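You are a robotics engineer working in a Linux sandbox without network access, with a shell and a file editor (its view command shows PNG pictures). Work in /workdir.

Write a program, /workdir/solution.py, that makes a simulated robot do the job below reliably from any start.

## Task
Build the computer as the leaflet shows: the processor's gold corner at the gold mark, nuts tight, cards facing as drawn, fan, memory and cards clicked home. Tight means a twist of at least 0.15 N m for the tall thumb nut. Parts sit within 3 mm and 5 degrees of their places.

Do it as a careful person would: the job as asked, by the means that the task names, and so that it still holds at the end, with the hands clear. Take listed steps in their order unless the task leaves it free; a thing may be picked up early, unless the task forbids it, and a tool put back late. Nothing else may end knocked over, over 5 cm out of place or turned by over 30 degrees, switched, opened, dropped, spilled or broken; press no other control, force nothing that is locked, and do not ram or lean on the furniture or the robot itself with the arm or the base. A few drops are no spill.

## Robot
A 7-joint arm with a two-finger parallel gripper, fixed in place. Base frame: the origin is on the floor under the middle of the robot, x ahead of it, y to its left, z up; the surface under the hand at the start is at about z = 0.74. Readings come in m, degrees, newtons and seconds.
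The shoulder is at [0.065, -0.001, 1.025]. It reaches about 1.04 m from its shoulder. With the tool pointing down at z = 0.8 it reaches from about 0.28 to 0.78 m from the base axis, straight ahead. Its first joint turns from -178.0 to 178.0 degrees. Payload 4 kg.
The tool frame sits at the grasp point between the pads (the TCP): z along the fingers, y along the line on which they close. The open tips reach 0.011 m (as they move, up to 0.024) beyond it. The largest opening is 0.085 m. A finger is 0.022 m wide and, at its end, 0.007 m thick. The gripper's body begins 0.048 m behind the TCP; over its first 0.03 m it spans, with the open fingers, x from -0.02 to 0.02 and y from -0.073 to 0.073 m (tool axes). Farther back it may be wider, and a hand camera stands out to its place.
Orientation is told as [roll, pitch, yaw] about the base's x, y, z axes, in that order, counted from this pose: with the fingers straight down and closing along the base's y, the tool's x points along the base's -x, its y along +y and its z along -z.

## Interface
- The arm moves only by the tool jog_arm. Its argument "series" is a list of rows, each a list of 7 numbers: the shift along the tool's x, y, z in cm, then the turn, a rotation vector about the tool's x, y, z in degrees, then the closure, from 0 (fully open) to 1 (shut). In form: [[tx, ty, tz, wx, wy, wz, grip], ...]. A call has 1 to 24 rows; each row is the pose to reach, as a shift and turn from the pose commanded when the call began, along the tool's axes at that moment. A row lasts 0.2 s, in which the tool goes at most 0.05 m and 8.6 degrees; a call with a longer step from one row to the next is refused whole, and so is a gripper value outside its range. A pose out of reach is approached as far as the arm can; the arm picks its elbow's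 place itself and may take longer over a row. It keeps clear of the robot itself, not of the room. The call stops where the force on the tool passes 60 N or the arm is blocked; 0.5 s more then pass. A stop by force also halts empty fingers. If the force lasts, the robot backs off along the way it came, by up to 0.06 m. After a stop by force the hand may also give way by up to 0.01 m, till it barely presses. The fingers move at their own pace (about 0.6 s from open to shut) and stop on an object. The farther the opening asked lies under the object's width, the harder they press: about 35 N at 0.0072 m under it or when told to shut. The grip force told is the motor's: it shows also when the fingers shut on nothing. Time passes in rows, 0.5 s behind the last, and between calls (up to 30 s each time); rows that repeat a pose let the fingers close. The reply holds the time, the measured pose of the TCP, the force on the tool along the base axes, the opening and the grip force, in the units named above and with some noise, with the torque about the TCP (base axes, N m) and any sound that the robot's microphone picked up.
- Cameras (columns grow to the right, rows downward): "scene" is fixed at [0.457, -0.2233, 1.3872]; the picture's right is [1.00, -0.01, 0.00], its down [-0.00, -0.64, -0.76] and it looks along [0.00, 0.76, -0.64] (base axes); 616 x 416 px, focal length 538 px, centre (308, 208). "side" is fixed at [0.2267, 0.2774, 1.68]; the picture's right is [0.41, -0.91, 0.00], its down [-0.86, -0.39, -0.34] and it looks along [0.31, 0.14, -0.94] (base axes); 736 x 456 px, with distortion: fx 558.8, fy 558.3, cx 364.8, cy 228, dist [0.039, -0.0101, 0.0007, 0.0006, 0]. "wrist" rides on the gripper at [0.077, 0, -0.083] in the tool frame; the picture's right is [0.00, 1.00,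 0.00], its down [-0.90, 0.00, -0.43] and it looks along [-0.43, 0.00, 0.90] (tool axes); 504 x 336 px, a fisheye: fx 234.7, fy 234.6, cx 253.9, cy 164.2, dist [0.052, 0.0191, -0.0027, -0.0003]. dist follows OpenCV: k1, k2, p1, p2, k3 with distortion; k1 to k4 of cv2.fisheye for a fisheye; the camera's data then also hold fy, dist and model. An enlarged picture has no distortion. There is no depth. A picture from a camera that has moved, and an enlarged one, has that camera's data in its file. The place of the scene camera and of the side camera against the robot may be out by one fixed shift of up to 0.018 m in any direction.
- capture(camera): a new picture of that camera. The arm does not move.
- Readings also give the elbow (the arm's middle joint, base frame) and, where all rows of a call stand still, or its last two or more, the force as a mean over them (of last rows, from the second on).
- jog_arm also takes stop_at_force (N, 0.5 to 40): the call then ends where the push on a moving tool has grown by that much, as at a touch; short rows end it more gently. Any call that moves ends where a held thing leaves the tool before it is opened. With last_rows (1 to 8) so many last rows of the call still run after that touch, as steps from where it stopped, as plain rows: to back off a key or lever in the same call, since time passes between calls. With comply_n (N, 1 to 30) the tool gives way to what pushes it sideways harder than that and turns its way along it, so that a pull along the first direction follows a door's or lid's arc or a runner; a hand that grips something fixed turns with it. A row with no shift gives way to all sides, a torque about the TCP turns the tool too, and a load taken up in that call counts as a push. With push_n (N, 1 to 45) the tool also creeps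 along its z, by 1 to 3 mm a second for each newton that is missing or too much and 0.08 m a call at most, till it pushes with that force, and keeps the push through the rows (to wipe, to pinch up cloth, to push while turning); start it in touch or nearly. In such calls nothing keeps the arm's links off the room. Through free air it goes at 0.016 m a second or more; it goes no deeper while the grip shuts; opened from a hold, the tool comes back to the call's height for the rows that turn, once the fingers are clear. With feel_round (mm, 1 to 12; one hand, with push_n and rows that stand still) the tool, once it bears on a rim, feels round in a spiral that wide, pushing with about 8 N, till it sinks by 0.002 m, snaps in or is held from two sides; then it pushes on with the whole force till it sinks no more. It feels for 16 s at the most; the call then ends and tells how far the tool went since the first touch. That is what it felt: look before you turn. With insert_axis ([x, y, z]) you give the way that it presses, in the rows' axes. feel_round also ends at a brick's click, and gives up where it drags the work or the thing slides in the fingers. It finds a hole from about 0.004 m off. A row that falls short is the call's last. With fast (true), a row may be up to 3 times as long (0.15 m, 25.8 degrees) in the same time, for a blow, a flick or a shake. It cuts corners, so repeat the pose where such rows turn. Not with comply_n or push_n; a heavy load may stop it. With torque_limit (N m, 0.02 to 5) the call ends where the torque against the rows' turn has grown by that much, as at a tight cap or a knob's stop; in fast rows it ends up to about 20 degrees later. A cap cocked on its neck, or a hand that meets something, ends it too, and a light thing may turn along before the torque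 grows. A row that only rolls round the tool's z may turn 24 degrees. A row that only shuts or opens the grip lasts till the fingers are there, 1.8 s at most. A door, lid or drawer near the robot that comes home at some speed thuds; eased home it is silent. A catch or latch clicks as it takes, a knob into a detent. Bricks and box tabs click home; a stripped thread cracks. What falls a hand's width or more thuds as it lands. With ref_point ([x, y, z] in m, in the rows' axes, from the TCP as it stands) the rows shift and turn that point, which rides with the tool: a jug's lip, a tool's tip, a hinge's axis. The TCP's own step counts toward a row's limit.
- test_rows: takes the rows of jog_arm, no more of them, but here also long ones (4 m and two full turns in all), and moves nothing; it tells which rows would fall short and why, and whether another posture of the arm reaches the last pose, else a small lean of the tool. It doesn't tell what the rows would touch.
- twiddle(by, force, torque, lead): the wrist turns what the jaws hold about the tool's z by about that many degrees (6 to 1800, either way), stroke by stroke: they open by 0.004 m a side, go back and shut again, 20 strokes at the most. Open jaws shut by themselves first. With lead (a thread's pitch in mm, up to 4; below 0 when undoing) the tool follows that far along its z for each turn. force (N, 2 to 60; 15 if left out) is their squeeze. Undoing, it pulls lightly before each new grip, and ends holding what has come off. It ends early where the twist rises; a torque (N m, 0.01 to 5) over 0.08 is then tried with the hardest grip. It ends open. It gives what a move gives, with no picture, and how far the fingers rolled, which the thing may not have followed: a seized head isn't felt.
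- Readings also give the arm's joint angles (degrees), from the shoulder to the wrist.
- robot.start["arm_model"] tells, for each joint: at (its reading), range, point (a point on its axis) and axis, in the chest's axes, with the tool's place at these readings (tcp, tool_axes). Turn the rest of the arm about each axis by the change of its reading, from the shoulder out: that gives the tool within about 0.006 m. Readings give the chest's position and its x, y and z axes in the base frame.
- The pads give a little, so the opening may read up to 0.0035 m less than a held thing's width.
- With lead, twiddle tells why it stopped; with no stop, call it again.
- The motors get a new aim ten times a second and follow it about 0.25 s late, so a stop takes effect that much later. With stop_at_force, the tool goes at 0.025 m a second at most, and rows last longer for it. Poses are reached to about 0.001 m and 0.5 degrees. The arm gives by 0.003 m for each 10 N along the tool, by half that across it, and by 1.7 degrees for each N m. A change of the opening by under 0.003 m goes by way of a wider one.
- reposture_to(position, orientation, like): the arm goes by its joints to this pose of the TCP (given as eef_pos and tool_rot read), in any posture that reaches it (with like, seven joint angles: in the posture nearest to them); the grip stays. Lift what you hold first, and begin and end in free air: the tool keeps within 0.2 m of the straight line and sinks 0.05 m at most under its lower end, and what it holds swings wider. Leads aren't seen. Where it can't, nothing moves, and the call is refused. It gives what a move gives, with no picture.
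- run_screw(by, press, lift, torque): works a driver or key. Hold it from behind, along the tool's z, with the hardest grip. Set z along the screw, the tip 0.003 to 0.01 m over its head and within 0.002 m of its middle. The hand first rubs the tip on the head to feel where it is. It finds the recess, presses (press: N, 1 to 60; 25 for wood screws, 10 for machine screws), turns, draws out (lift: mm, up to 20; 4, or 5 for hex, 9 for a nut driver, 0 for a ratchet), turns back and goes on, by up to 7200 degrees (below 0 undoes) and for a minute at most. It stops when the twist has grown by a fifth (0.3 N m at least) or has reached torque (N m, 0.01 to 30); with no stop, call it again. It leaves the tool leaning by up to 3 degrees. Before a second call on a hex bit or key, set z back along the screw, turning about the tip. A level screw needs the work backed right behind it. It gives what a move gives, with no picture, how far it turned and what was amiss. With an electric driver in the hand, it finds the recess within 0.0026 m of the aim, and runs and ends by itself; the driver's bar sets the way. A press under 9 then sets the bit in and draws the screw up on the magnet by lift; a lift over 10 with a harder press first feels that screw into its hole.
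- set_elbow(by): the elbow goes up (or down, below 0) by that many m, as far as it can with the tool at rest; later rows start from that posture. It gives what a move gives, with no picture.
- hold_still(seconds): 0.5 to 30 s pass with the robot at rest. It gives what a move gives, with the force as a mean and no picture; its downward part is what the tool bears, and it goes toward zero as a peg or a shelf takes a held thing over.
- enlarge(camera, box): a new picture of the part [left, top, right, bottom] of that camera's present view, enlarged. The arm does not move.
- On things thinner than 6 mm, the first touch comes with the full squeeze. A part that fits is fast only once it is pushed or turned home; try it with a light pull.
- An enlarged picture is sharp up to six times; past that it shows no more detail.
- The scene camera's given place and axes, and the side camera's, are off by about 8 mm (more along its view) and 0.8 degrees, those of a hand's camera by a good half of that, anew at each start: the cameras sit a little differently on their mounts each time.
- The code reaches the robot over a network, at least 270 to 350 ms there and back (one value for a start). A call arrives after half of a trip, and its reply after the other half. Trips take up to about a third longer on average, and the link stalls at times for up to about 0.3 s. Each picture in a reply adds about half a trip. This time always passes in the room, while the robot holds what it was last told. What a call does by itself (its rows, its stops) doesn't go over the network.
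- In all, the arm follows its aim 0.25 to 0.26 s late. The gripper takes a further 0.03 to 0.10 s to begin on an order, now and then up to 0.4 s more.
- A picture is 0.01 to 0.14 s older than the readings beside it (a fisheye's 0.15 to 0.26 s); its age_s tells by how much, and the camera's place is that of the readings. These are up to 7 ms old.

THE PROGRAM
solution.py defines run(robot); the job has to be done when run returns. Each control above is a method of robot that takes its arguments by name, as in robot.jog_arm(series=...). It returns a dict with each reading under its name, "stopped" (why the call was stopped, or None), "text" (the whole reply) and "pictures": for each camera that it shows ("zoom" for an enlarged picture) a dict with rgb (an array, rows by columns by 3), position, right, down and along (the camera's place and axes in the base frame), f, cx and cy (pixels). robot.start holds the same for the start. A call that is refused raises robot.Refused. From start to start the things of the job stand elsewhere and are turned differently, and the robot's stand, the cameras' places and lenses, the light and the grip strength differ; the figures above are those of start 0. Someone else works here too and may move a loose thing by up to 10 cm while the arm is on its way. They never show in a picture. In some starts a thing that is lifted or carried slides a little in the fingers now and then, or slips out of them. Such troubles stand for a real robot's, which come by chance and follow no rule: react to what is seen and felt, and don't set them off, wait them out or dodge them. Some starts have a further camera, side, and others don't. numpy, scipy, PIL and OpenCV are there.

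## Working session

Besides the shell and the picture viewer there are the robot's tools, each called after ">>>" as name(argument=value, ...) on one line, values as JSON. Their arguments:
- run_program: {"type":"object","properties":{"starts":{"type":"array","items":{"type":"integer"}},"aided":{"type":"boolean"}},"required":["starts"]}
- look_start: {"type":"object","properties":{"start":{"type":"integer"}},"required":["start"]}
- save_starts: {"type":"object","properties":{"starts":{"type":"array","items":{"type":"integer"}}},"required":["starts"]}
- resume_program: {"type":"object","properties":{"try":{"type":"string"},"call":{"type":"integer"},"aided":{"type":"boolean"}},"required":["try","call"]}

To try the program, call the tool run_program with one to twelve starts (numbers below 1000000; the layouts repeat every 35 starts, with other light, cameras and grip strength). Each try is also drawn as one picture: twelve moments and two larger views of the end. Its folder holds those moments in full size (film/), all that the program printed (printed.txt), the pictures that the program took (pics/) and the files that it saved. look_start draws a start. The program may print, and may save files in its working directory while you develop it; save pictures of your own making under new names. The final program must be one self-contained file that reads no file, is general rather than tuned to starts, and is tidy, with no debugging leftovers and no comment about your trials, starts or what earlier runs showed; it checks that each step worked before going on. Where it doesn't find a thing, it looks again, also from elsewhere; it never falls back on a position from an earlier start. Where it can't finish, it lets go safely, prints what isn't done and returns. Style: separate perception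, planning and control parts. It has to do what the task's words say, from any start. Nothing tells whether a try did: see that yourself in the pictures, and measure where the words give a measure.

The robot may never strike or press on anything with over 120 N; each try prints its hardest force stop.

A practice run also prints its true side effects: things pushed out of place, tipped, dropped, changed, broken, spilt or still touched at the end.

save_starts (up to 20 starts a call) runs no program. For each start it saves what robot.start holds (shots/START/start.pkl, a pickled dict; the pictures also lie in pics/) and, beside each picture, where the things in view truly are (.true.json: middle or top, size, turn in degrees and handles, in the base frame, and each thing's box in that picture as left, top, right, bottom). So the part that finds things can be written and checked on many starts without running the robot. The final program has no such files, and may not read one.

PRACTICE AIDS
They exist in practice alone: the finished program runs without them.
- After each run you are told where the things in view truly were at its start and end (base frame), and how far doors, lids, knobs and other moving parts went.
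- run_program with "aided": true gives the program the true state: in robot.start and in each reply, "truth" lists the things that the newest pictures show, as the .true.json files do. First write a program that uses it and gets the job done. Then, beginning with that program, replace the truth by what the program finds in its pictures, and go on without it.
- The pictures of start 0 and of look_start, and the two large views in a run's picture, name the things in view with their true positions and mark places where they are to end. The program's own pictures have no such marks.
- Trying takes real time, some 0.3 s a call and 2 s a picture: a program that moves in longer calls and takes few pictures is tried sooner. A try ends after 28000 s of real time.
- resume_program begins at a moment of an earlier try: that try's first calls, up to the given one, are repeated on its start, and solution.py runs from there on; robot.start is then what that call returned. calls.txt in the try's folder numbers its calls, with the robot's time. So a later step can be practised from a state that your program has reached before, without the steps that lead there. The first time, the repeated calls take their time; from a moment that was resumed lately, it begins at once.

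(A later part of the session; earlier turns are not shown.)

>>> run_program(starts=[182,183,184,185,186,187,188,189,190,191,192,193], aided=false)

```text
start 182: the program ran to its end; ended at 2014 s after 606 calls; force stops 0; side effects: none; picture: runs/031_start182/film.png
truly, at the start (base frame, m): main board middle [0.441, 0.503, 0.769], turned -44.0 degrees; processor middle [0.283, 0.447, 0.764], turned -40.0 degrees; heat sink middle [0.203, 0.545, 0.766], turned -47.0 degrees; tall thumb nut middle [0.214, 0.666, 0.772], turned 121.0 degrees; tall thumb nut middle [0.252, 0.623, 0.772], turned 33.0 degrees; tall thumb nut middle [0.293, 0.724, 0.772], turned -84.0 degrees; tall thumb nut middle [0.376, 0.691, 0.772], turned 64.0 degrees; orange fan middle [0.345, 0.383, 0.758], turned -39.0 degrees; memory module middle [0.59, 0.45, 0.767], turned -44.0 degrees; memory module middle [0.617, 0.424, 0.767], turned -44.0 degrees; memory module middle [0.644, 0.398, 0.767], turned -44.0 degrees; memory module middle [0.67, 0.373, 0.767], turned -44.0 degrees; red graphics card middle [0.562, 0.347, 0.78], turned -44.0 degrees; blue flash drive middle [0.495, 0.243, 0.773], turned -44.0 degrees; yellow sound card middle [0.514, 0.31, 0.774], turned -44.0 degrees; purple radio card middle [0.432, 0.3, 0.77], turned -44.0 degrees
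truly, at the end (base frame, m): main board middle [0.44, 0.503, 0.769], turned -44.0 degrees; processor middle [0.463, 0.526, 0.774], turned -43.0 degrees; heat sink middle [0.463, 0.527, 0.793], turned -44.0 degrees; tall thumb nut middle [0.462, 0.577, 0.802], turned 91.0 degrees; tall thumb nut middle [0.513, 0.527, 0.802], turned 7.0 degrees; tall thumb nut middle [0.464, 0.475, 0.802], turned -132.0 degrees; tall thumb nut middle [0.412, 0.525, 0.802], turned 16.0 degrees; orange fan middle [0.463, 0.527, 0.812], turned -44.0 degrees; memory module middle [0.415, 0.572, 0.786], turned -43.0 degrees; memory module middle [0.398, 0.589, 0.786], turned -44.0 degrees; memory module middle [0.51, 0.481, 0.786], turned -44.0 degrees; memory module middle [0.528, 0.464, 0.786], turned -44.0 degrees; red graphics card middle [0.386, 0.495, 0.798], turned -44.0 degrees; blue flash drive middle [0.462, 0.43, 0.791], turned -44.0 degrees; yellow sound card middle [0.352, 0.484, 0.792], turned -44.0 degrees; purple radio card middle [0.437, 0.404, 0.788], turned -44.0 degrees
time 2013.3 calls 606 cpu 120
The computer is built.

start 183: the program ran to its end; ended at 1881 s after 543 calls; force stops 0; side effects: none; picture: runs/031_start183/film.png
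truly, at the start (base frame, m): main board middle [0.52, 0.371, 0.769], turned -45.0 degrees; processor middle [0.36, 0.318, 0.764], turned -41.0 degrees; heat sink middle [0.283, 0.417, 0.766], turned -48.0 degrees; tall thumb nut middle [0.322, 0.506, 0.772], turned -45.0 degrees; tall thumb nut middle [0.404, 0.533, 0.772], turned 174.0 degrees; tall thumb nut middle [0.414, 0.618, 0.772], turned -4.0 degrees; tall thumb nut middle [0.459, 0.579, 0.772], turned -39.0 degrees; orange fan middle [0.422, 0.253, 0.758], turned -40.0 degrees; memory module middle [0.668, 0.315, 0.767], turned -45.0 degrees; memory module middle [0.694, 0.289, 0.767], turned -45.0 degrees; memory module middle [0.72, 0.263, 0.767], turned -45.0 degrees; memory module middle [0.747, 0.236, 0.767], turned -45.0 degrees; red graphics card middle [0.638, 0.213, 0.78], turned -45.0 degrees; blue flash drive middle [0.569, 0.11, 0.773], turned -45.0 degrees; yellow sound card middle [0.59, 0.177, 0.774], turned -45.0 degrees; purple radio card middle [0.508, 0.168, 0.77], turned -45.0 degrees
truly, at the end (base frame, m): main board middle [0.52, 0.371, 0.769], turned -45.0 degrees; processor middle [0.542, 0.394, 0.774], turned -45.0 degrees; heat sink middle [0.542, 0.393, 0.793], turned -45.0 degrees; tall thumb nut middle [0.542, 0.343, 0.802], turned -68.0 degrees; tall thumb nut middle [0.491, 0.394, 0.802], turned 139.0 degrees; tall thumb nut middle [0.542, 0.445, 0.802], turned -29.0 degrees; tall thumb nut middle [0.593, 0.394, 0.802], turned -63.0 degrees; orange fan middle [0.542, 0.393, 0.812], turned -45.0 degrees; memory module middle [0.496, 0.441, 0.786], turned -45.0 degrees; memory module middle [0.479, 0.458, 0.786], turned -45.0 degrees; memory module middle [0.589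, 0.347, 0.786], turned -46.0 degrees; memory module middle [0.606, 0.331, 0.786], turned -45.0 degrees; red graphics card middle [0.465, 0.364, 0.798], turned -45.0 degrees; blue flash drive middle [0.539, 0.298, 0.791], turned -45.0 degrees; yellow sound card middle [0.431, 0.354, 0.792], turned -45.0 degrees; purple radio card middle [0.514, 0.272, 0.788], turned -45.0 degrees
time 1880.0 calls 543 cpu 118
The computer is built.

start 184: the program ran to its end; ended at 2035 s after 617 calls; force stops 0; side effects: none; picture: runs/031_start184/film.png
truly, at the start (base frame, m): main board middle [0.484, 0.336, 0.769], turned -45.0 degrees; processor middle [0.325, 0.283, 0.764], turned -41.0 degrees; heat sink middle [0.206, 0.497, 0.762], turned -138.0 degrees; tall thumb nut middle [0.286, 0.47, 0.772], turned -45.0 degrees; tall thumb nut middle [0.329, 0.428, 0.772], turned -45.0 degrees; tall thumb nut middle [0.322, 0.562, 0.772], turned 1.0 degrees; tall thumb nut middle [0.368, 0.467, 0.772], turned -45.0 degrees; orange fan middle [0.387, 0.217, 0.758], turned -40.0 degrees; memory module middle [0.633, 0.28, 0.767], turned -45.0 degrees; memory module middle [0.659, 0.253, 0.767], turned -45.0 degrees; memory module middle [0.685, 0.227, 0.767], turned -45.0 degrees; memory module middle [0.711, 0.201, 0.767], turned -45.0 degrees; red graphics card middle [0.603, 0.177, 0.78], turned -45.0 degrees; blue flash drive middle [0.534, 0.074, 0.773], turned -45.0 degrees; yellow sound card middle [0.554, 0.142, 0.774], turned -45.0 degrees; purple radio card middle [0.472, 0.133, 0.77], turned -45.0 degrees
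truly, at the end (base frame, m): main board middle [0.484, 0.336, 0.769], turned -45.0 degrees; processor middle [0.507, 0.359, 0.774], turned -45.0 degrees; heat sink middle [0.507, 0.359, 0.793], turned 135.0 degrees; tall thumb nut middle [0.507, 0.308, 0.802], turned -74.0 degrees; tall thumb nut middle [0.558, 0.359, 0.802], turned -71.0 degrees; tall thumb nut middle [0.507, 0.409, 0.802], turned -29.0 degrees; tall thumb nut middle [0.456, 0.359, 0.802], turned -69.0 degrees; orange fan middle [0.507, 0.359, 0.812], turned -45.0 degrees; memory module middle [0.461, 0.406, 0.786], turned -45.0 degrees; memory module middle [0.444, 0.423, 0.786], turned -45.0 degrees; memory module middle [0.554, 0.312, 0.786], turned -45.0 degrees; memory module middle [0.571, 0.295, 0.785], turned -45.0 degrees; red graphics card middle [0.43, 0.329, 0.798], turned -45.0 degrees; blue flash drive middle [0.504, 0.262, 0.791], turned -45.0 degrees; yellow sound card middle [0.396, 0.318, 0.792], turned -45.0 degrees; purple radio card middle [0.479, 0.237, 0.788], turned -45.0 degrees
Setback with the fan: the fan has moved.
time 2034.1 calls 617 cpu 132
The computer is built.

start 185: the program ran to its end; ended at 2210 s after 660 calls; force stops 0; side effects: none; picture: runs/031_start185/film.png
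truly, at the start (base frame, m): main board middle [0.441, 0.355, 0.769], turned -43.0 degrees; processor middle [0.284, 0.297, 0.764], turned -39.0 degrees; heat sink middle [0.202, 0.393, 0.766], turned -46.0 degrees; tall thumb nut middle [0.238, 0.482, 0.772], turned -43.0 degrees; tall thumb nut middle [0.282, 0.442, 0.772], turned -43.0 degrees; tall thumb nut middle [0.306, 0.561, 0.772], turned 70.0 degrees; tall thumb nut middle [0.344, 0.505, 0.772], turned -8.0 degrees; orange fan middle [0.348, 0.233, 0.758], turned -38.0 degrees; memory module middle [0.591, 0.305, 0.767], turned -43.0 degrees; memory module middle [0.618, 0.279, 0.767], turned -43.0 degrees; memory module middle [0.645, 0.254, 0.767], turned -43.0 degrees; memory module middle [0.673, 0.229, 0.767], turned -43.0 degrees; red graphics card middle [0.565, 0.201, 0.78], turned -43.0 degrees; blue flash drive middle [0.5, 0.096, 0.773], turned -43.0 degrees; yellow sound card middle [0.518, 0.164, 0.774], turned -43.0 degrees; purple radio card middle [0.436, 0.152, 0.77], turned -43.0 degrees
truly, at the end (base frame, m): main board middle [0.441, 0.356, 0.769], turned -43.0 degrees; processor middle [0.463, 0.379, 0.774], turned -43.0 degrees; heat sink middle [0.463, 0.379, 0.793], turned -43.0 degrees; tall thumb nut middle [0.464, 0.328, 0.802], turned -61.0 degrees; tall thumb nut middle [0.513, 0.381, 0.802], turned -55.0 degrees; tall thumb nut middle [0.461, 0.43, 0.802], turned 54.0 degrees; tall thumb nut middle [0.412, 0.377, 0.802], turned -31.0 degrees; orange fan middle [0.463, 0.379, 0.812], turned -43.0 degrees; memory module middle [0.415, 0.424, 0.785], turned -43.0 degrees; memory module middle [0.397, 0.441, 0.785], turned -43.0 degrees; memory module middle [0.511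, 0.334, 0.786], turned -43.0 degrees; memory module middle [0.528, 0.318, 0.785], turned -43.0 degrees; red graphics card middle [0.386, 0.347, 0.798], turned -43.0 degrees; blue flash drive middle [0.463, 0.283, 0.792], turned -43.0 degrees; yellow sound card middle [0.353, 0.335, 0.792], turned -43.0 degrees; purple radio card middle [0.439, 0.256, 0.788], turned -43.0 degrees
Setback with the fan: the fan has moved.
time 2209.6 calls 660 cpu 131
The computer is built.

start 186: the program crashed; ended at 3306 s after 1121 calls; force stops 0; side effects: wj pc ram1 is still touched; picture: runs/031_start186/film.png
truly, at the start (base frame, m): main board middle [0.52, 0.301, 0.769], turned -45.0 degrees; processor middle [0.361, 0.247, 0.764], turned -41.0 degrees; heat sink middle [0.283, 0.346, 0.766], turned -48.0 degrees; tall thumb nut middle [0.268, 0.523, 0.761], turned 16.0 degrees; tall thumb nut middle [0.396, 0.41, 0.772], turned 78.0 degrees; tall thumb nut middle [0.361, 0.474, 0.772], turned -45.0 degrees; tall thumb nut middle [0.431, 0.496, 0.772], turned 104.0 degrees; orange fan middle [0.422, 0.182, 0.758], turned -40.0 degrees; memory module middle [0.668, 0.244, 0.767], turned -45.0 degrees; memory module middle [0.694, 0.218, 0.767], turned -45.0 degrees; memory module middle [0.721, 0.192, 0.767], turned -45.0 degrees; memory module middle [0.747, 0.165, 0.767], turned -45.0 degrees; red graphics card middle [0.638, 0.142, 0.78], turned -45.0 degrees; blue flash drive middle [0.569, 0.039, 0.773], turned -45.0 degrees; yellow sound card middle [0.59, 0.106, 0.774], turned -45.0 degrees; purple radio card middle [0.508, 0.098, 0.77], turned -45.0 degrees
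truly, at the end (base frame, m): main board middle [0.528, 0.302, 0.769], turned -49.0 degrees; processor middle [0.552, 0.324, 0.774], turned -49.0 degrees; heat sink middle [0.552, 0.323, 0.793], turned -49.0 degrees; tall thumb nut middle [0.556, 0.374, 0.802], turned -78.0 degrees; tall thumb nut middle [0.502, 0.327, 0.802], turned 52.0 degrees; tall thumb nut middle [0.549, 0.273, 0.802], turned -79.0 degrees; tall thumb nut middle [0.603, 0.32, 0.802], turned 76.0 degrees; orange fan middle [0.552, 0.323, 0.812], turned -48.0 degrees; memory module middle [0.509, 0.373, 0.785], turned -49.0 degrees; memory module middle [0.69, 0.218, 0.773], turned 137.0 degrees; memory module middle [0.72, 0.192, 0.767], turned -45.0 degrees; memory module middle [0.746, 0.166, 0.767], turned -45.0 degrees; red graphics card middle [0.638, 0.142, 0.78], turned -45.0 degrees; blue flash drive middle [0.569, 0.039, 0.773], turned -45.0 degrees; yellow sound card middle [0.589, 0.106, 0.774], turned -45.0 degrees; purple radio card middle [0.507, 0.098, 0.77], turned -45.0 degrees
its way (stopped in row 4: the force on the tool changed by as much as was asked).
Setback with the thumb nut: the arm stopped on its way (stopped in row 5: the force on the tool changed by as much as was asked).
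Setback with the thumb nut: the arm stopped on its way (stopped in row 4: the force on the tool changed by as much as was asked).
Setback with the thumb nut: the arm stopped on its way (stopped in row 5: the force on the tool changed by as much as was asked).
Setback with the thumb nut: the arm stopped on its way (stopped in row 7: the force on the tool changed by as much as was asked).
Setback with the fan: the part slipped out of the fingers.
Setback with the fan: the fan does not go into its place.
Setback with the fan: the fan does not go into its place.
Setback with the memory module: the part slipped out of the fingers.
Setback with the memory module: the memory module does not go into its place.
Setback with the memory module: the memory module does not go into its place.
Setback with the memory module: the memory module does not go into its place.
Traceback (most recent call last):
  File "solution.py", line 1829, in run
    left = builder.build(steps)
  File "solution.py", line 1805, in build
    if not self.install(*step):
           ~~~~~~~~~~~~^^^^^^^
  File "solution.py", line 1788, in install
    self.advance(kind, seat, 10. * (setbacks + attempt // 5))
    ~~~~~~~~~~~~^^^^^^^^^^^^^^^^^^^^^^^^^^^^^^^^^^^^^^^^^^^^^
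  File "solution.py", line 1777, in advance
    hand.deliver(transfer)
    ~~~~~~~~~~~~^^^^^^^^^^
  File "solution.py", line 1699, in deliver
    self.put()
    ~~~~~~~~^^
  File "solution.py", line 1634, in put
    heights[aside] = height = self.tap(aside, start)
                              ~~~~~~~~^^^^^^^^^^^^^^
  File "solution.py", line 1611, in tap
    note('tap', np.array(aside), gap(self.load.goal.pose, self.carried), arm.force)  #dev
    ~~~~^^^^^^^^^^^^^^^^^^^^^^^^^^^^^^^^^^^^^^^^^^^^^^^^^^^^^^^^^^^^^^^^^^^^^^^^^^^
  File "solution.py", line 1878, in note
    if WATCH.get('t', 0) > LIMIT and a and a[0] in ('SETBACK', 'tap', 'seek'): raise RuntimeError('time limit')
                                                                               ^^^^^^^^^^^^^^^^^^^^^^^^^^^^^^^^
RuntimeError: time limit

start 187: the program ran to its end; ended at 1832 s after 545 calls; force stops 0; side effects: none; picture: runs/031_start187/film.png
truly, at the start (base frame, m): main board middle [0.449, 0.371, 0.769], turned -45.0 degrees; processor middle [0.29, 0.318, 0.764], turned -41.0 degrees; heat sink middle [0.212, 0.417, 0.766], turned -48.0 degrees; tall thumb nut middle [0.261, 0.492, 0.772], turned 128.0 degrees; tall thumb nut middle [0.293, 0.463, 0.772], turned -45.0 degrees; tall thumb nut middle [0.253, 0.554, 0.772], turned -15.0 degrees; tall thumb nut middle [0.356, 0.523, 0.772], turned -124.0 degrees; orange fan middle [0.351, 0.253, 0.758], turned -40.0 degrees; memory module middle [0.597, 0.315, 0.767], turned -45.0 degrees; memory module middle [0.624, 0.289, 0.767], turned -45.0 degrees; memory module middle [0.65, 0.263, 0.767], turned -45.0 degrees; memory module middle [0.676, 0.236, 0.767], turned -45.0 degrees; red graphics card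 middle [0.567, 0.213, 0.78], turned -45.0 degrees; blue flash drive middle [0.498, 0.11, 0.773], turned -45.0 degrees; yellow sound card middle [0.519, 0.177, 0.774], turned -45.0 degrees; purple radio card middle [0.437, 0.168, 0.77], turned -45.0 degrees
truly, at the end (base frame, m): main board middle [0.449, 0.371, 0.769], turned -45.0 degrees; processor middle [0.471, 0.393, 0.774], turned -45.0 degrees; heat sink middle [0.472, 0.392, 0.793], turned -45.0 degrees; tall thumb nut middle [0.472, 0.342, 0.802], turned 98.0 degrees; tall thumb nut middle [0.523, 0.393, 0.802], turned -72.0 degrees; tall thumb nut middle [0.472, 0.444, 0.802], turned -43.0 degrees; tall thumb nut middle [0.421, 0.393, 0.802], turned -150.0 degrees; orange fan middle [0.472, 0.392, 0.812], turned -45.0 degrees; memory module middle [0.426, 0.44, 0.786], turned -45.0 degrees; memory module middle [0.409, 0.457, 0.786], turned -45.0 degrees; memory module middle [0.519, 0.346, 0.786], turned -46.0 degrees; memory module middle [0.536, 0.329, 0.786], turned -45.0 degrees; red graphics card middle [0.394, 0.364, 0.798], turned -45.0 degrees; blue flash drive middle [0.468, 0.297, 0.791], turned -45.0 degrees; yellow sound card middle [0.36, 0.354, 0.792], turned -45.0 degrees; purple radio card middle [0.443, 0.272, 0.788], turned -45.0 degrees
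time 1831.6 calls 545 cpu 118
The computer is built.

start 188: the program ran to its end; ended at 1875 s after 556 calls; force stops 0; side effects: none; picture: runs/031_start188/film.png
truly, at the start (base frame, m): main board middle [0.434, 0.421, 0.769], turned -44.0 degrees; processor middle [0.275, 0.366, 0.764], turned -40.0 degrees; heat sink middle [0.196, 0.464, 0.766], turned -47.0 degrees; tall thumb nut middle [0.217, 0.59, 0.772], turned 139.0 degrees; tall thumb nut middle [0.301, 0.509, 0.772], turned -167.0 degrees; tall thumb nut middle [0.285, 0.621, 0.772], turned -160.0 degrees; tall thumb nut middle [0.331, 0.59, 0.772], turned 63.0 degrees; orange fan middle [0.337, 0.301, 0.758], turned -39.0 degrees; memory module middle [0.583, 0.366, 0.767], turned -44.0 degrees; memory module middle [0.609, 0.34, 0.767], turned -44.0 degrees; memory module middle [0.636, 0.314, 0.767], turned -44.0 degrees; memory module middle [0.662, 0.288, 0.767], turned -44.0 degrees; red graphics card middle [0.554, 0.263, 0.78], turned -44.0 degrees; blue flash drive middle [0.486, 0.16, 0.773], turned -44.0 degrees; yellow sound card middle [0.506, 0.227, 0.774], turned -44.0 degrees; purple radio card middle [0.424, 0.218, 0.77], turned -44.0 degrees
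truly, at the end (base frame, m): main board middle [0.433, 0.421, 0.769], turned -45.0 degrees; processor middle [0.456, 0.444, 0.774], turned -45.0 degrees; heat sink middle [0.455, 0.444, 0.793], turned -45.0 degrees; tall thumb nut middle [0.455, 0.494, 0.802], turned 111.0 degrees; tall thumb nut middle [0.405, 0.443, 0.802], turned 164.0 degrees; tall thumb nut middle [0.456, 0.393, 0.802], turned 163.0 degrees; tall thumb nut middle [0.507, 0.444, 0.802], turned 37.0 degrees; orange fan middle [0.455, 0.444, 0.812], turned -45.0 degrees; memory module middle [0.409, 0.49, 0.786], turned -44.0 degrees; memory module middle [0.392, 0.507, 0.786], turned -45.0 degrees; memory module middle [0.503, 0.398, 0.786], turned -45.0 degrees; memory module middle [0.52, 0.381, 0.786], turned -45.0 degrees; red graphics card middle [0.379, 0.413, 0.798], turned -45.0 degrees; blue flash drive middle [0.454, 0.347, 0.791], turned -45.0 degrees; yellow sound card middle [0.345, 0.402, 0.792], turned -44.0 degrees; purple radio card middle [0.429, 0.322, 0.788], turned -44.0 degrees
time 1874.0 calls 556 cpu 115
The computer is built.

start 189: the program ran to its end; ended at 2309 s after 733 calls; force stops 0; side effects: none; picture: runs/031_start189/film.png
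truly, at the start (base frame, m): main board middle [0.471, 0.388, 0.769], turned -46.0 degrees; processor middle [0.311, 0.336, 0.764], turned -42.0 degrees; heat sink middle [0.218, 0.601, 0.762], turned -96.0 degrees; tall thumb nut middle [0.274, 0.524, 0.772], turned -46.0 degrees; tall thumb nut middle [0.316, 0.481, 0.772], turned -46.0 degrees; tall thumb nut middle [0.319, 0.627, 0.772], turned -34.0 degrees; tall thumb nut middle [0.409, 0.604, 0.772], turned -120.0 degrees; orange fan middle [0.372, 0.27, 0.758], turned -41.0 degrees; memory module middle [0.619, 0.33, 0.767], turned -46.0 degrees; memory module middle [0.645, 0.303, 0.767], turned -46.0 degrees; memory module middle [0.671, 0.277, 0.767], turned -46.0 degrees; memory module middle [0.696, 0.251, 0.767], turned -46.0 degrees; red graphics card middle [0.588, 0.228, 0.78], turned -46.0 degrees; blue flash drive middle [0.518, 0.126, 0.773], turned -46.0 degrees; yellow sound card middle [0.539, 0.193, 0.774], turned -46.0 degrees; purple radio card middle [0.457, 0.185, 0.77], turned -46.0 degrees
truly, at the end (base frame, m): main board middle [0.471, 0.387, 0.769], turned -46.0 degrees; processor middle [0.494, 0.41, 0.774], turned -46.0 degrees; heat sink middle [0.493, 0.41, 0.793], turned -46.0 degrees; tall thumb nut middle [0.494, 0.359, 0.802], turned -81.0 degrees; tall thumb nut middle [0.443, 0.41, 0.802], turned -78.0 degrees; tall thumb nut middle [0.495, 0.461, 0.802], turned -69.0 degrees; tall thumb nut middle [0.545, 0.409, 0.802], turned -137.0 degrees; orange fan middle [0.493, 0.41, 0.812], turned -46.0 degrees; memory module middle [0.449, 0.457, 0.786], turned -45.0 degrees; memory module middle [0.432, 0.475, 0.786], turned -46.0 degrees; memory module middle [0.541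, 0.363, 0.786], turned -46.0 degrees; memory module middle [0.557, 0.345, 0.786], turned -46.0 degrees; red graphics card middle [0.416, 0.381, 0.798], turned -46.0 degrees; blue flash drive middle [0.49, 0.313, 0.791], turned -46.0 degrees; yellow sound card middle [0.383, 0.371, 0.792], turned -46.0 degrees; purple radio card middle [0.465, 0.288, 0.788], turned -46.0 degrees
Setback with the memory module: the part slipped out of the fingers.
Setback with the memory module: the part slipped out of the fingers.
time 2308.4 calls 733 cpu 155
The computer is built.

start 190: the program ran to its end; ended at 2029 s after 618 calls; force stops 0; side effects: none; picture: runs/031_start190/film.png
truly, at the start (base frame, m): main board middle [0.52, 0.371, 0.769], turned -45.0 degrees; processor middle [0.36, 0.318, 0.764], turned -41.0 degrees; heat sink middle [0.283, 0.417, 0.766], turned -48.0 degrees; tall thumb nut middle [0.322, 0.506, 0.772], turned -45.0 degrees; tall thumb nut middle [0.384, 0.494, 0.772], turned 39.0 degrees; tall thumb nut middle [0.453, 0.589, 0.772], turned 14.0 degrees; tall thumb nut middle [0.435, 0.481, 0.772], turned -141.0 degrees; orange fan middle [0.422, 0.253, 0.758], turned -40.0 degrees; memory module middle [0.668, 0.315, 0.767], turned -45.0 degrees; memory module middle [0.694, 0.289, 0.767], turned -45.0 degrees; memory module middle [0.72, 0.263, 0.767], turned -45.0 degrees; memory module middle [0.747, 0.236, 0.767], turned -45.0 degrees; red graphics card middle [0.638, 0.213, 0.78], turned -45.0 degrees; blue flash drive middle [0.569, 0.11, 0.773], turned -45.0 degrees; yellow sound card middle [0.59, 0.177, 0.774], turned -45.0 degrees; purple radio card middle [0.508, 0.168, 0.77], turned -45.0 degrees
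truly, at the end (base frame, m): main board middle [0.52, 0.372, 0.769], turned -45.0 degrees; processor middle [0.542, 0.394, 0.774], turned -45.0 degrees; heat sink middle [0.543, 0.394, 0.793], turned -45.0 degrees; tall thumb nut middle [0.542, 0.445, 0.802], turned -77.0 degrees; tall thumb nut middle [0.593, 0.394, 0.802], turned 12.0 degrees; tall thumb nut middle [0.542, 0.343, 0.802], turned -31.0 degrees; tall thumb nut middle [0.491, 0.394, 0.802], turned -168.0 degrees; orange fan middle [0.543, 0.394, 0.812], turned -45.0 degrees; memory module middle [0.496, 0.441, 0.786], turned -45.0 degrees; memory module middle [0.479, 0.458, 0.786], turned -45.0 degrees; memory module middle [0.589, 0.348, 0.786], turned -46.0 degrees; memory module middle [0.606, 0.331, 0.786], turned -45.0 degrees; red graphics card middle [0.465, 0.365, 0.798], turned -45.0 degrees; blue flash drive middle [0.539, 0.298, 0.791], turned -45.0 degrees; yellow sound card middle [0.431, 0.354, 0.792], turned -45.0 degrees; purple radio card middle [0.514, 0.273, 0.788], turned -45.0 degrees
Setback with the heat sink: the heat sink has moved.
time 2028.5 calls 618 cpu 132
The computer is built.

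start 191: the program ran to its end; ended at 1852 s after 538 calls; force stops 0; side effects: none; picture: runs/031_start191/film.png
truly, at the start (base frame, m): main board middle [0.413, 0.407, 0.769], turned -45.0 degrees; processor middle [0.254, 0.354, 0.764], turned -41.0 degrees; heat sink middle [0.215, 0.655, 0.762], turned 95.0 degrees; tall thumb nut middle [0.235, 0.537, 0.772], turned 172.0 degrees; tall thumb nut middle [0.258, 0.499, 0.772], turned -45.0 degrees; tall thumb nut middle [0.3, 0.609, 0.772], turned -112.0 degrees; tall thumb nut middle [0.383, 0.567, 0.772], turned 7.0 degrees; orange fan middle [0.316, 0.288, 0.758], turned -40.0 degrees; memory module middle [0.562, 0.35, 0.767], turned -45.0 degrees; memory module middle [0.588, 0.324, 0.767], turned -45.0 degrees; memory module middle [0.614, 0.298, 0.767], turned -45.0 degrees; memory module middle [0.641, 0.272, 0.767], turned -45.0 degrees; red graphics card middle [0.532, 0.248, 0.78], turned -45.0 degrees; blue flash drive middle [0.463, 0.145, 0.773], turned -45.0 degrees; yellow sound card middle [0.484, 0.212, 0.774], turned -45.0 degrees; purple radio card middle [0.402, 0.204, 0.77], turned -45.0 degrees
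truly, at the end (base frame, m): main board middle [0.414, 0.407, 0.769], turned -45.0 degrees; processor middle [0.437, 0.429, 0.774], turned -45.0 degrees; heat sink middle [0.437, 0.43, 0.793], turned 135.0 degrees; tall thumb nut middle [0.437, 0.378, 0.802], turned 144.0 degrees; tall thumb nut middle [0.488, 0.429, 0.802], turned -71.0 degrees; tall thumb nut middle [0.437, 0.48, 0.802], turned -139.0 degrees; tall thumb nut middle [0.386, 0.429, 0.802], turned -19.0 degrees; orange fan middle [0.437, 0.43, 0.812], turned -45.0 degrees; memory module middle [0.39, 0.476, 0.786], turned -45.0 degrees; memory module middle [0.373, 0.493, 0.786], turned -45.0 degrees; memory module middle [0.484, 0.383, 0.786], turned -45.0 degrees; memory module middle [0.5, 0.366, 0.786], turned -45.0 degrees; red graphics card middle [0.359, 0.4, 0.798], turned -45.0 degrees; blue flash drive middle [0.434, 0.333, 0.791], turned -45.0 degrees; yellow sound card middle [0.325, 0.389, 0.792], turned -45.0 degrees; purple radio card middle [0.409, 0.308, 0.788], turned -45.0 degrees
time 1851.6 calls 538 cpu 117
The computer is built.

start 192: the program ran to its end; ended at 2290 s after 713 calls; force stops 0; side effects: none; picture: runs/031_start192/film.png
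truly, at the start (base frame, m): main board middle [0.451, 0.365, 0.769], turned -46.0 degrees; processor middle [0.291, 0.313, 0.764], turned -42.0 degrees; heat sink middle [0.215, 0.413, 0.766], turned -49.0 degrees; tall thumb nut middle [0.269, 0.531, 0.772], turned 108.0 degrees; tall thumb nut middle [0.297, 0.458, 0.772], turned -46.0 degrees; tall thumb nut middle [0.323, 0.573, 0.772], turned 163.0 degrees; tall thumb nut middle [0.372, 0.487, 0.772], turned 88.0 degrees; orange fan middle [0.352, 0.247, 0.758], turned -41.0 degrees; memory module middle [0.599, 0.306, 0.767], turned -46.0 degrees; memory module middle [0.625, 0.28, 0.767], turned -46.0 degrees; memory module middle [0.651, 0.254, 0.767], turned -46.0 degrees; memory module middle [0.677, 0.227, 0.767], turned -46.0 degrees; red graphics card middle [0.568, 0.205, 0.78], turned -46.0 degrees; blue flash drive middle [0.498, 0.103, 0.773], turned -46.0 degrees; yellow sound card middle [0.519, 0.169, 0.774], turned -46.0 degrees; purple radio card middle [0.437, 0.162, 0.77], turned -46.0 degrees
truly, at the end (base frame, m): main board middle [0.451, 0.364, 0.769], turned -46.0 degrees; processor middle [0.474, 0.386, 0.774], turned -46.0 degrees; heat sink middle [0.473, 0.386, 0.793], turned -46.0 degrees; tall thumb nut middle [0.475, 0.437, 0.802], turned 79.0 degrees; tall thumb nut middle [0.525, 0.386, 0.802], turned -71.0 degrees; tall thumb nut middle [0.473, 0.335, 0.802], turned 133.0 degrees; tall thumb nut middle [0.423, 0.387, 0.802], turned 61.0 degrees; orange fan middle [0.473, 0.386, 0.812], turned -46.0 degrees; memory module middle [0.428, 0.434, 0.786], turned -46.0 degrees; memory module middle [0.412, 0.451, 0.786], turned -46.0 degrees; memory module middle [0.52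, 0.339, 0.786], turned -46.0 degrees; memory module middle [0.537, 0.322, 0.785], turned -46.0 degrees; red graphics card middle [0.396, 0.358, 0.798], turned -46.0 degrees; blue flash drive middle [0.47, 0.29, 0.791], turned -46.0 degrees; yellow sound card middle [0.362, 0.348, 0.792], turned -45.0 degrees; purple radio card middle [0.444, 0.265, 0.788], turned -46.0 degrees
Setback with the fan: the fan does not go into its place.
time 2289.1 calls 713 cpu 142
The computer is built.

start 193: the program ran to its end; ended at 2115 s after 651 calls; force stops 0; side effects: none; picture: runs/031_start193/film.png
truly, at the start (base frame, m): main board middle [0.343, 0.407, 0.769], turned -45.0 degrees; processor middle [0.184, 0.354, 0.764], turned -41.0 degrees; heat sink middle [0.044, 0.56, 0.762], turned 33.0 degrees; tall thumb nut middle [0.145, 0.541, 0.772], turned -45.0 degrees; tall thumb nut middle [0.215, 0.489, 0.772], turned 92.0 degrees; tall thumb nut middle [0.239, 0.622, 0.772], turned -17.0 degrees; tall thumb nut middle [0.273, 0.591, 0.772], turned -135.0 degrees; orange fan middle [0.245, 0.288, 0.758], turned -40.0 degrees; memory module middle [0.491, 0.35, 0.767], turned -45.0 degrees; memory module middle [0.517, 0.324, 0.767], turned -45.0 degrees; memory module middle [0.544, 0.298, 0.767], turned -45.0 degrees; memory module middle [0.57, 0.272, 0.767], turned -45.0 degrees; red graphics card middle [0.461, 0.248, 0.78], turned -45.0 degrees; blue flash drive middle [0.392, 0.145, 0.773], turned -45.0 degrees; yellow sound card middle [0.413, 0.212, 0.774], turned -45.0 degrees; purple radio card middle [0.331, 0.204, 0.77], turned -45.0 degrees
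truly, at the end (base frame, m): main board middle [0.343, 0.407, 0.769], turned -45.0 degrees; processor middle [0.367, 0.429, 0.774], turned -45.0 degrees; heat sink middle [0.367, 0.429, 0.793], turned -45.0 degrees; tall thumb nut middle [0.366, 0.378, 0.802], turned -80.0 degrees; tall thumb nut middle [0.315, 0.429, 0.802], turned 67.0 degrees; tall thumb nut middle [0.366, 0.48, 0.802], turned -58.0 degrees; tall thumb nut middle [0.417, 0.429, 0.802], turned -160.0 degrees; orange fan middle [0.367, 0.429, 0.812], turned -45.0 degrees; memory module middle [0.32, 0.476, 0.786], turned -45.0 degrees; memory module middle [0.303, 0.493, 0.785], turned -45.0 degrees; memory module middle [0.413, 0.383, 0.786], turned -46.0 degrees; memory module middle [0.43, 0.366, 0.786], turned -45.0 degrees; red graphics card middle [0.288, 0.4, 0.798], turned -45.0 degrees; blue flash drive middle [0.363, 0.333, 0.792], turned -45.0 degrees; yellow sound card middle [0.255, 0.389, 0.792], turned -45.0 degrees; purple radio card middle [0.338, 0.307, 0.788], turned -45.0 degrees
Setback with the thumb nut: the part slipped out of the fingers.
time 2114.4 calls 651 cpu 128
The computer is built.
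```

```bash
cd /workdir; cut -c1-190 runs/031_start186/log.txt | grep -v "ease\|survey\|twiddle" | sed -n '1,175p' | sed -n '18,175p'
```

```text
[96 254s] confirm processor [-0.3 -0.3 -0.1] 0.60 0.88
[96 254s] == heat sink
[102 267s] measure heat sink 0.70 [ 0.2 -0.3  0.1] 0.14 0.12
[102 267s] plan 1 lean 0.00 0.00 to [ 0.1 32. ] 0.00 area 337.50
[105 276s] hover [-0.1  0.2  0. ] 0.96 0.55
[107 282s] grip [ 0.2 -0.1  0.   0.1  0.1  0.1] [ 0.3 -0.5 -0.3  0.1  0.1 -0.3] 55.00 32.80 [-0.2 -0.4  1.5]
[109 287s]   stopped jog_arm stopped in row 4: the held thing left the tool; the commanded pose is now the measured one
[109 287s] SETBACK the part slipped out of the fingers
[116 303s] seek heat sink [-205.3 -133.9] 0.58 0.00
[122 316s] measure heat sink 0.71 [-0.  -0.   0.4] 0.05 0.41
[122 316s] plan 1 lean 5.00 5.00 to [ 0.1 32. ] 0.00 area 330.50
[125 325s] hover [-0.2  0.1  0. ] 0.96 0.62
[127 331s] grip [ 1.2 -0.4  0.7  0.1 -0.  -0. ] [ 1.3 -0.2  0.2 -0.3  0.2  0.1] 54.80 32.90 [-0.2 -0.1  1.6]
[132 340s] board [ 0.1 -0.   0. ] 0.90
[134 346s] tap [0 0] [ 1.1 -2.3 10.6  0.1  0.1  0.1] [ 0.4 -0.4 -0.2]
[138 357s] tap [1.4 0. ] [ 0.8  0.7  0.4 -0.  -0.1  0.1] [-0.4  1.2  0. ]
[147 376s] board [-0.1 -0.1 -0. ] 0.97
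[147 376s] confirm heat sink [0.3 0.6 0.5] 0.24 0.68
[147 376s] == thumb nut
[153 389s] measure thumb nut 0.78 [ 0.  -0.1 -0.2] 0.05 -0.21
[153 389s] plan 3 lean 0.00 0.00 to [-36.   -4.1] 0.00 area 85.00
[156 397s] hover [ 0.1  0.  -0. ] 0.84 0.79
[158 402s] grip [-0.3  0.9 -0.8 -0.1  0.3  0.1] [ 0.   0.7 -0.4 -0.1  0.2 -0. ] 21.70 33.30 [-0.   0.1  0.3]
[163 411s] board [0.1 0.2 0.1] 0.98
[165 417s] tap [0 0] [-0.1 -0.2  5.  -0.1  0.3 -0.1] [ 1.   0.6 -0.7]
[181 608s] board [-0.2 -0.2 -0.1] 0.80
[181 608s] confirm thumb nut [-0.  -0.  -0.4] 0.09 0.68
[181 608s] == thumb nut
[187 621s] measure thumb nut 0.80 [ 0.1 -0.  -0. ] 0.10 -0.01
[187 621s] plan 3 lean 0.00 0.00 to [36.1 67.9] 0.00 area 85.00
[190 629s] hover [-0.  -0.1 -0. ] 0.83 0.78
[192 634s] grip [-0.2  1.1 -1.3  0.1 -0.1  0.1] [-0.2  1.  -1.5  0.1 -0.1  0.1] 21.70 32.90 [-0.1 -0.3  0.2]
[197 643s] board [ 0.1 -0.1  0.2] 1.00
[199 650s] tap [0 0] [ 0.2  0.   4.8 -0.1  0.2  0.3] [ 0.2  0.3 -0.1]
[215 841s] board [-0.   0.4 -0.2] 0.79
[215 841s] confirm thumb nut [ 0.3 -0.  -0.2] 0.18 0.74
[215 841s] == thumb nut
[221 854s] measure thumb nut 0.80 [ 0.1 -0.1  0.2] 0.11 0.16
[221 854s] plan 3 lean 0.00 0.00 to [36.  -3.8] 0.00 area 85.00
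[224 862s] hover [ 0.2 -0.1 -0. ] 0.83 0.78
[226 867s] grip [ 0.7 -1.1  0.4 -0.2  0.1 -0. ] [ 0.7 -1.   0.1 -0.2  0.2 -0. ] 22.10 33.00 [-0.3 -0.3  0.2]
[231 877s] board [ 0.3 -0.1  0.1] 1.00
[233 884s] tap [0 0] [-0.1 -0.2  4.8 -0.3  0.2 -0.5] [ 0.2 -0.5 -0.5]
[249 1085s] board [ 0.1  0.2 -0. ] 0.94
[249 1085s] confirm thumb nut [-0.  -0.1 -0.1] 0.03 0.69
[249 1085s] == thumb nut
[255 1099s] measure thumb nut 0.85 [ 0.1 -0.2 -0.2] 179.87 -10.28
[261 1112s] spots [array([-236.1,  -88.3]), array([-191.6,  -88.3]), array([-236.1, -131.9])]
[261 1112s] plan 6 lean 49.87 50.00 to [-176.7  -73.5] 80.00 area 27.50
[264 1126s] hover [ 0.3  0.1 -0. ] 0.83 0.69
[266 1132s] grip [ 0.1  0.2  0.5  0.  -0.  -0.1] [-0.1  0.2  0.   0.  -0.  -0.1] 11.70 33.40 [ 0.1 -0.1  0. ]
[272 1153s] tap [0 0] [ 1.  -0.4 -1.  -0.4  0.1  0.1] [ 0.1 -0.4  0.8]
[281 1172s] measure thumb nut 0.50 [ 0.   0.7 -0.1] 79.86 -11.75
[287 1184s] spots [array([-236.1, -117.4]), array([-236.1,  -59.3]), array([-206.4, -146.4])]
[287 1184s] plan 0 lean 34.86 45.00 to [-236.1  -59.3] 0.00 area 82.50
[290 1192s] hover [-0.  -0.2 -1.1] 0.75 0.69
[292 1198s] grip [-0.1 -0.4  0.5  0.1  0.1 -0.1] [ 0.  -0.4  0.7  0.1  0.2 -0.1] 21.80 32.80 [-0.2  0.   0. ]
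[298 1217s] tap [0 0] [-0.2 -0.3  0.1 -0.1  0.1  0.2] [-0.6 -0.5  1. ]
[307 1236s] measure thumb nut 0.78 [-0.  -0.1 -0.1] 0.19 -0.10
[307 1236s] plan 3 lean 0.00 0.00 to [-35.4  68.4] 0.00 area 85.00
[310 1245s] hover [-0.1  0.4 -0. ] 0.77 0.77
[312 1250s] grip [ 0.8  0.7 -0.7 -0.1  0.1 -0.4] [ 1.   0.7 -1.1 -0.1  0.1 -0.4] 22.00 32.80 [ 0.3 -0.1  0.2]
[317 1259s] board [-0.  -0.1 -0. ] 0.99
[319 1266s] tap [0 0] [-0.  -0.6  4.9 -0.1 -0.1 -0.1] [0.4 0.6 0. ]
[336 1505s] board [ 0.4 -0.1 -0. ] 0.32
[336 1505s] confirm thumb nut [ 6.7  7.3 -0.1] 0.06 0.74
[336 1505s] SETBACK the thumb nut does not show in its place
[344 1529s] measure thumb nut 0.76 [-0. -0. -0.] 0.07 29.35
[344 1529s] plan 3 lean 0.07 0.00 to [-35.4  68.4] 0.00 area 85.00
[347 1536s] hover [ 0.2 -0.  -0. ] 0.73 0.75
[349 1541s] grip [ 0.5 -0.6  1.9 -0.3  0.2 -0.3] [ 0.5 -0.1  0.9  0.1 -0.  -0.3] 21.50 33.10 [ 0.3 -0.7  0.9]
[350 1543s] SETBACK the arm stopped on its way (stopped in row 5: the force on the tool changed by as much as was asked)
[360 1563s] board [0.7 2.2 0.3] 0.61
[366 1575s] measure thumb nut 0.75 [-0.1  0.1  0. ] 0.17 29.27
[366 1575s] plan 5 lean 0.17 0.00 to [-35.   70.3] 0.00 area 85.00
[369 1580s] hover [ 0.3 -0.1 -0. ] 0.77 0.71
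[371 1586s] grip [-2.1 -0.2  0.6 -0.1  0.1  0.1] [-1.9 -0.3  0.3 -0.1  0.1 -0.4] 22.10 33.10 [-0.4  0.2  0.4]
[372 1588s] SETBACK the arm stopped on its way (stopped in row 5: the force on the tool changed by as much as was asked)
[382 1606s] measure thumb nut 0.75 [ 0.3 -0.2 -0.4] 0.09 29.52
[382 1606s] plan 4 lean 0.09 0.00 to [-35.   70.3] 0.00 area 85.00
[385 1614s] hover [-0.1  0.2 -0. ] 0.79 0.78
[387 1620s] grip [ 2.1 -1.4  0.5  0.  -0.2  0. ] [ 2.  -0.   0.5 -0.1  0.4  0. ] 22.20 32.50 [ 1.9 -0.1 -0.3]
[388 1621s] SETBACK the arm stopped on its way (stopped in row 5: the force on the tool changed by as much as was asked)
[398 1640s] board [ 0.1  1.  -0.7] 0.65
[404 1652s] measure thumb nut 0.76 [ 0.1 -0.2 -0.6] 0.11 29.43
[404 1652s] plan 1 lean 0.11 0.00 to [-34.1  71.8] 0.00 area 85.00
[407 1661s] hover [ 0.2 -0.2 -0. ] 0.83 0.73
[409 1666s] grip [-0.4 -1.   0.2 -0.1  0.3  0.2] [-0.4 -0.1 -0.1 -0.3  0.2  0.3] 22.00 32.50 [-0.6 -1.7  0.5]
[410 1668s] SETBACK the arm stopped on its way (stopped in row 4: the force on the tool changed by as much as was asked)
[420 1686s] measure thumb nut 0.75 [ 0.1 -0.1 -0.3] 0.17 29.44
[420 1686s] plan 3 lean 0.17 0.00 to [-34.1  71.8] 0.00 area 85.00
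[423 1693s] hover [-0.1 -0.1 -0. ] 0.78 0.74
[425 1698s] grip [-0.2 -0.3  0.1  0.1 -0.   0.2] [-0.1 -0.3 -0.2  0.1 -0.  -0.3] 21.60 32.70 [-0.2  0.1  0.1]
[426 1700s] SETBACK the arm stopped on its way (stopped in row 5: the force on the tool changed by as much as was asked)
[439 1725s] board [ 0.4  0.7 -0.6] 0.64
[445 1737s] measure thumb nut 0.75 [ 0.2 -0.  -0.6] 0.16 29.15
[445 1737s] plan 1 lean 0.16 0.00 to [-33.1  72.8] 0.00 area 85.00
[448 1745s] hover [-0.2 -0.2  0. ] 0.79 0.73
[450 1750s] grip [-0.7  0.3  1.   0.1 -0.  -0.2] [-1.   0.3  0.9  0.1 -0.  -0.1] 22.00 32.90 [0.1 0.1 0.3]
[451 1752s] SETBACK the arm stopped on its way (stopped in row 4: the force on the tool changed by as much as was asked)
[463 1774s] measure thumb nut 0.77 [-0.2  0.3 -0.2] 0.08 29.08
[463 1774s] plan 5 lean 0.08 0.00 to [-33.1  72.8] 0.00 area 85.00
[466 1779s] hover [ 0.  -0.3 -0. ] 0.79 0.74
[468 1785s] grip [1.2 0.4 0.4 0.2 0.  0. ] [ 1.2 -0.1  0.1  0.2  0.   0. ] 22.30 33.10 [-0.9 -0.2  0.3]
[469 1787s] SETBACK the arm stopped on its way (stopped in row 5: the force on the tool changed by as much as was asked)
[478 1803s] board [ 0.8  0.9 -0.4] 0.63
[484 1815s] measure thumb nut 0.79 [ 0.2  0.2 -0.1] 0.07 29.37
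[484 1815s] plan 3 lean 0.07 0.00 to [-31.7  73.9] 0.00 area 85.00
[487 1822s] hover [-0.1 -0.1 -0. ] 0.79 0.75
[489 1827s] grip [ 0.6  0.7  0.2 -0.  -0.   0. ] [ 0.6 -0.   0.1  0.1 -0.  -0.1] 21.80 33.00 [-1.2  0.7  0.5]
[490 1830s] SETBACK the arm stopped on its way (stopped in row 7: the force on the tool changed by as much as was asked)
[495 1838s] FAILED thumb nut
[495 1838s] == fan
[501 1851s] measure fan 0.64 [ 0.   0.3 -0.3] 0.36 -0.27
[501 1851s] plan 0 lean 0.00 0.00 to [ 3.3 37. ] 0.00 area 156.00
[504 1861s] hover [ 0.8  0.5 -0. ] 0.47 0.58
[506 1866s] grip [ 0.  -0.3  0.3  0.1  0.1 -0.2] [ 0.4 -0.6 -0.3 -0.  -0.2 -0.2] 49.80 33.00 [-0.2 -0.1  2. ]
[510 1875s]   stopped jog_arm stopped in row 5: the held thing left the tool; the commanded pose is now the measured one
[510 1875s] SETBACK the part slipped out of the fingers
[517 1891s] seek fan [ 8.2 39.4] 0.71 0.00
[523 1903s] measure fan 0.72 [-0.2 -0.   0.8] 0.54 54.30
[523 1903s] plan 0 lean 0.54 0.00 to [ 3.3 37. ] 0.00 area 156.00
[526 1911s] hover [-0.3 -0.1  0. ] 0.65 0.56
[528 1916s] grip [ 0.6  0.9 -0.5  0.3 -0.2  0.1] [ 0.3 -0.3 -0.7  0.   0.  -0. ] 50.20 32.70 [-0.2  0.   0.1]
[534 1925s] board [ 0.4  2.4 -0.5] 0.54
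[536 1931s] tap [0 0] [-0.2  0.2 18.5  0.2  0.  -0.1] [-0.1  0.2  0.5]
[537 1935s] pressed [-1.2 -2.2 19. ]
[546 1960s] tap [2.5 0. ] [ 3.2 -0.3  1.5  0.1  0.   0.2] [ 0.6 -0.7  0.3]
[547 1965s] pressed [-2.2 -2.8 22.1]
[556 1986s] tap [-2.5  0. ] [-2.2  0.8 14.6  0.2 -0.1 -0.2] [-0.3  0.1  0.1]
[557 1990s] pressed [ 0.1 -1.4 19.9]
[566 2012s] tap [0 2] [ 0.4  1.9  7.8 -0.3 -0.1 -0.1] [0.3 0.5 2.5]
[567 2016s] pressed [-1.3 -1.8 20.6]
[576 2042s] tap [ 0 -2] [ 0.9 -2.8 -0.7 -0.2  0.  -0.2] [ 0.5 -0.3  0.3]
[577 2047s] pressed [-2.  -1.6 22.4]
[586 2073s] tap [5 0] [ 4.  -0.6 -1.1 -0.1 -0.3 -0.2] [-1.6 -1.6  1.2]
[587 2078s] pressed [-2.1 -2.2 22. ]
[596 2101s] tap [-5  0] [-4.8  0.2  7.7  0.   0.3 -0.2] [ 1.1 -0.4  0.6]
[597 2105s] pressed [-1.  -1.7 20.4]
[605 2121s] SETBACK the fan does not go into its place
[611 2136s] tap [0 0] [ 0.2 -0.4 -1.5 -0.4 -0.6  0.1] [-1.3  0.4  4.2]
[620 2154s] board [ 0.6  0.8 -0.6] 0.64
[626 2166s] measure fan 0.72 [-0.9  1.4  1.3] 0.99 54.29
[626 2166s] plan 1 lean 0.99 0.00 to [ 4.2 37.8] 0.00 area 156.00
[629 2171s] hover [ 0.2 -0.4 -0. ] 0.70 0.69
[631 2176s] grip [ 0.9  0.2  0.8  0.2 -0.2 -0. ] [ 0.5 -0.3 -0.8  0.1  0.   0.1] 49.90 33.00 [-0.4 -0.6  0.8]
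[636 2183s] board [0.1 0.2 0.1] 0.54
[638 2190s] tap [0 0] [ 0.1 -0.2  3.4  0.2  0.   0.1] [ 0.5 -0.3  1. ]
[639 2194s] pressed [-0.8 -1.8 21.9]
[647 2209s] tap [2.5 0. ] [ 1.6 -0.8  1.  -0.2 -0.1 -0.1] [ 0.8 -0.2  0.4]
[648 2214s] pressed [-1.9 -2.1 22.3]
[657 2231s] tap [-2.5  0. ] [-1.8 -0.2  2.7 -0.   0.2  0.2] [ 1.8 -0.3  0.3]
[658 2235s] pressed [-0.5 -1.1 21.7]
[667 2253s] tap [0 2] [ 0.3  1.9 -0.2 -0.  -0.   0.3] [ 2.1  0.  -0.7]
[668 2258s] pressed [-1.4 -2.  22.5]
[675 2272s] tap [ 0 -2] [ 0.3 -2.4 -0.7 -0.1 -0.1 -0.3] [ 3.5 -0.5  0.3]
[676 2277s] pressed [-0.8 -1.  22.3]
[684 2294s] tap [5 0] [ 4.8 -0.1  1.7 -0.2  0.  -0.2] [-0.4 -0.7  1.2]
```

```bash
cd /workdir; grep -n "twiddle" runs/031_start186/log.txt | cut -c1-260; grep -h "\] board" runs/031_start1{82,83,84,85,87,88,89,90,91,92,93}/log.txt | awk '{print $NF}' | sort -n | head -30 | tr '\n' ' '; echo; grep -h "\] board" runs/031_start1{82,83,84,85,87,88,89,90,91,92,93}/log.txt | wc -l; sed -n '318,338p' runs/031_start186/calls.txt | cut -c1-200
```

```text
58:[166 478s] twiddle [-0.5  0.1  3.8] 179.19 920.00 None
59:[169 551s] twiddle [-0.9 -0.1  2. ] 179.60 930.00 None
60:[172 592s] twiddle [-0.4 -0.1 -0.5] 179.19 326.00 the twist at the wrist rose to the torque asked for
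70:[200 711s] twiddle [-0.1 -0.6  3.8] 179.36 910.00 None
71:[203 783s] twiddle [ 0.4 -0.3  1.7] 179.11 920.00 None
72:[206 825s] twiddle [ 0.6 -0.4 -1.2] 179.72 342.00 the twist at the wrist rose to the torque asked for
82:[234 945s] twiddle [-0.1  0.3  3.6] 179.02 930.00 None
83:[237 1018s] twiddle [ 0.2 -0.2  2.7] 179.15 920.00 None
84:[240 1067s] twiddle [-0.6  0.1 -0.2] 179.86 326.00 the twist at the wrist rose to the torque asked for
106:[320 1335s] twiddle [-0.7  0.   3.6] 179.37 920.00 None
107:[323 1408s] twiddle [-0.   0.   2.3] 179.86 880.00 None
108:[326 1486s] twiddle [ 8.8  1.2 -5.9] 179.90 418.00 the twist at the wrist rose to the torque asked for
0.69 0.72 0.74 0.75 0.76 0.76 0.77 0.77 0.77 0.77 0.78 0.78 0.79 0.79 0.79 0.80 0.80 0.80 0.80 0.80 0.81 0.81 0.81 0.82 0.82 0.82 0.82 0.82 0.82 0.82 
386
318 1261.9 s jog_arm
319 1265.6 s jog_arm
320 1334.9 s twiddle
321 1336.4 s jog_arm
322 1338.3 s jog_arm
323 1407.6 s twiddle
324 1409.2 s jog_arm
325 1411.2 s jog_arm
326 1486.3 s twiddle
327 1487.8 s jog_arm
328 1490.1 s jog_arm
329 1491.5 s jog_arm
330 1496.1 s jog_arm
331 1497.2 s jog_arm
332 1497.5 s enlarge
333 1500.1 s jog_arm
334 1500.5 s enlarge
335 1504.7 s jog_arm
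336 1505.0 s enlarge
337 1507.4 s jog_arm
338 1518.0 s reposture_to
```

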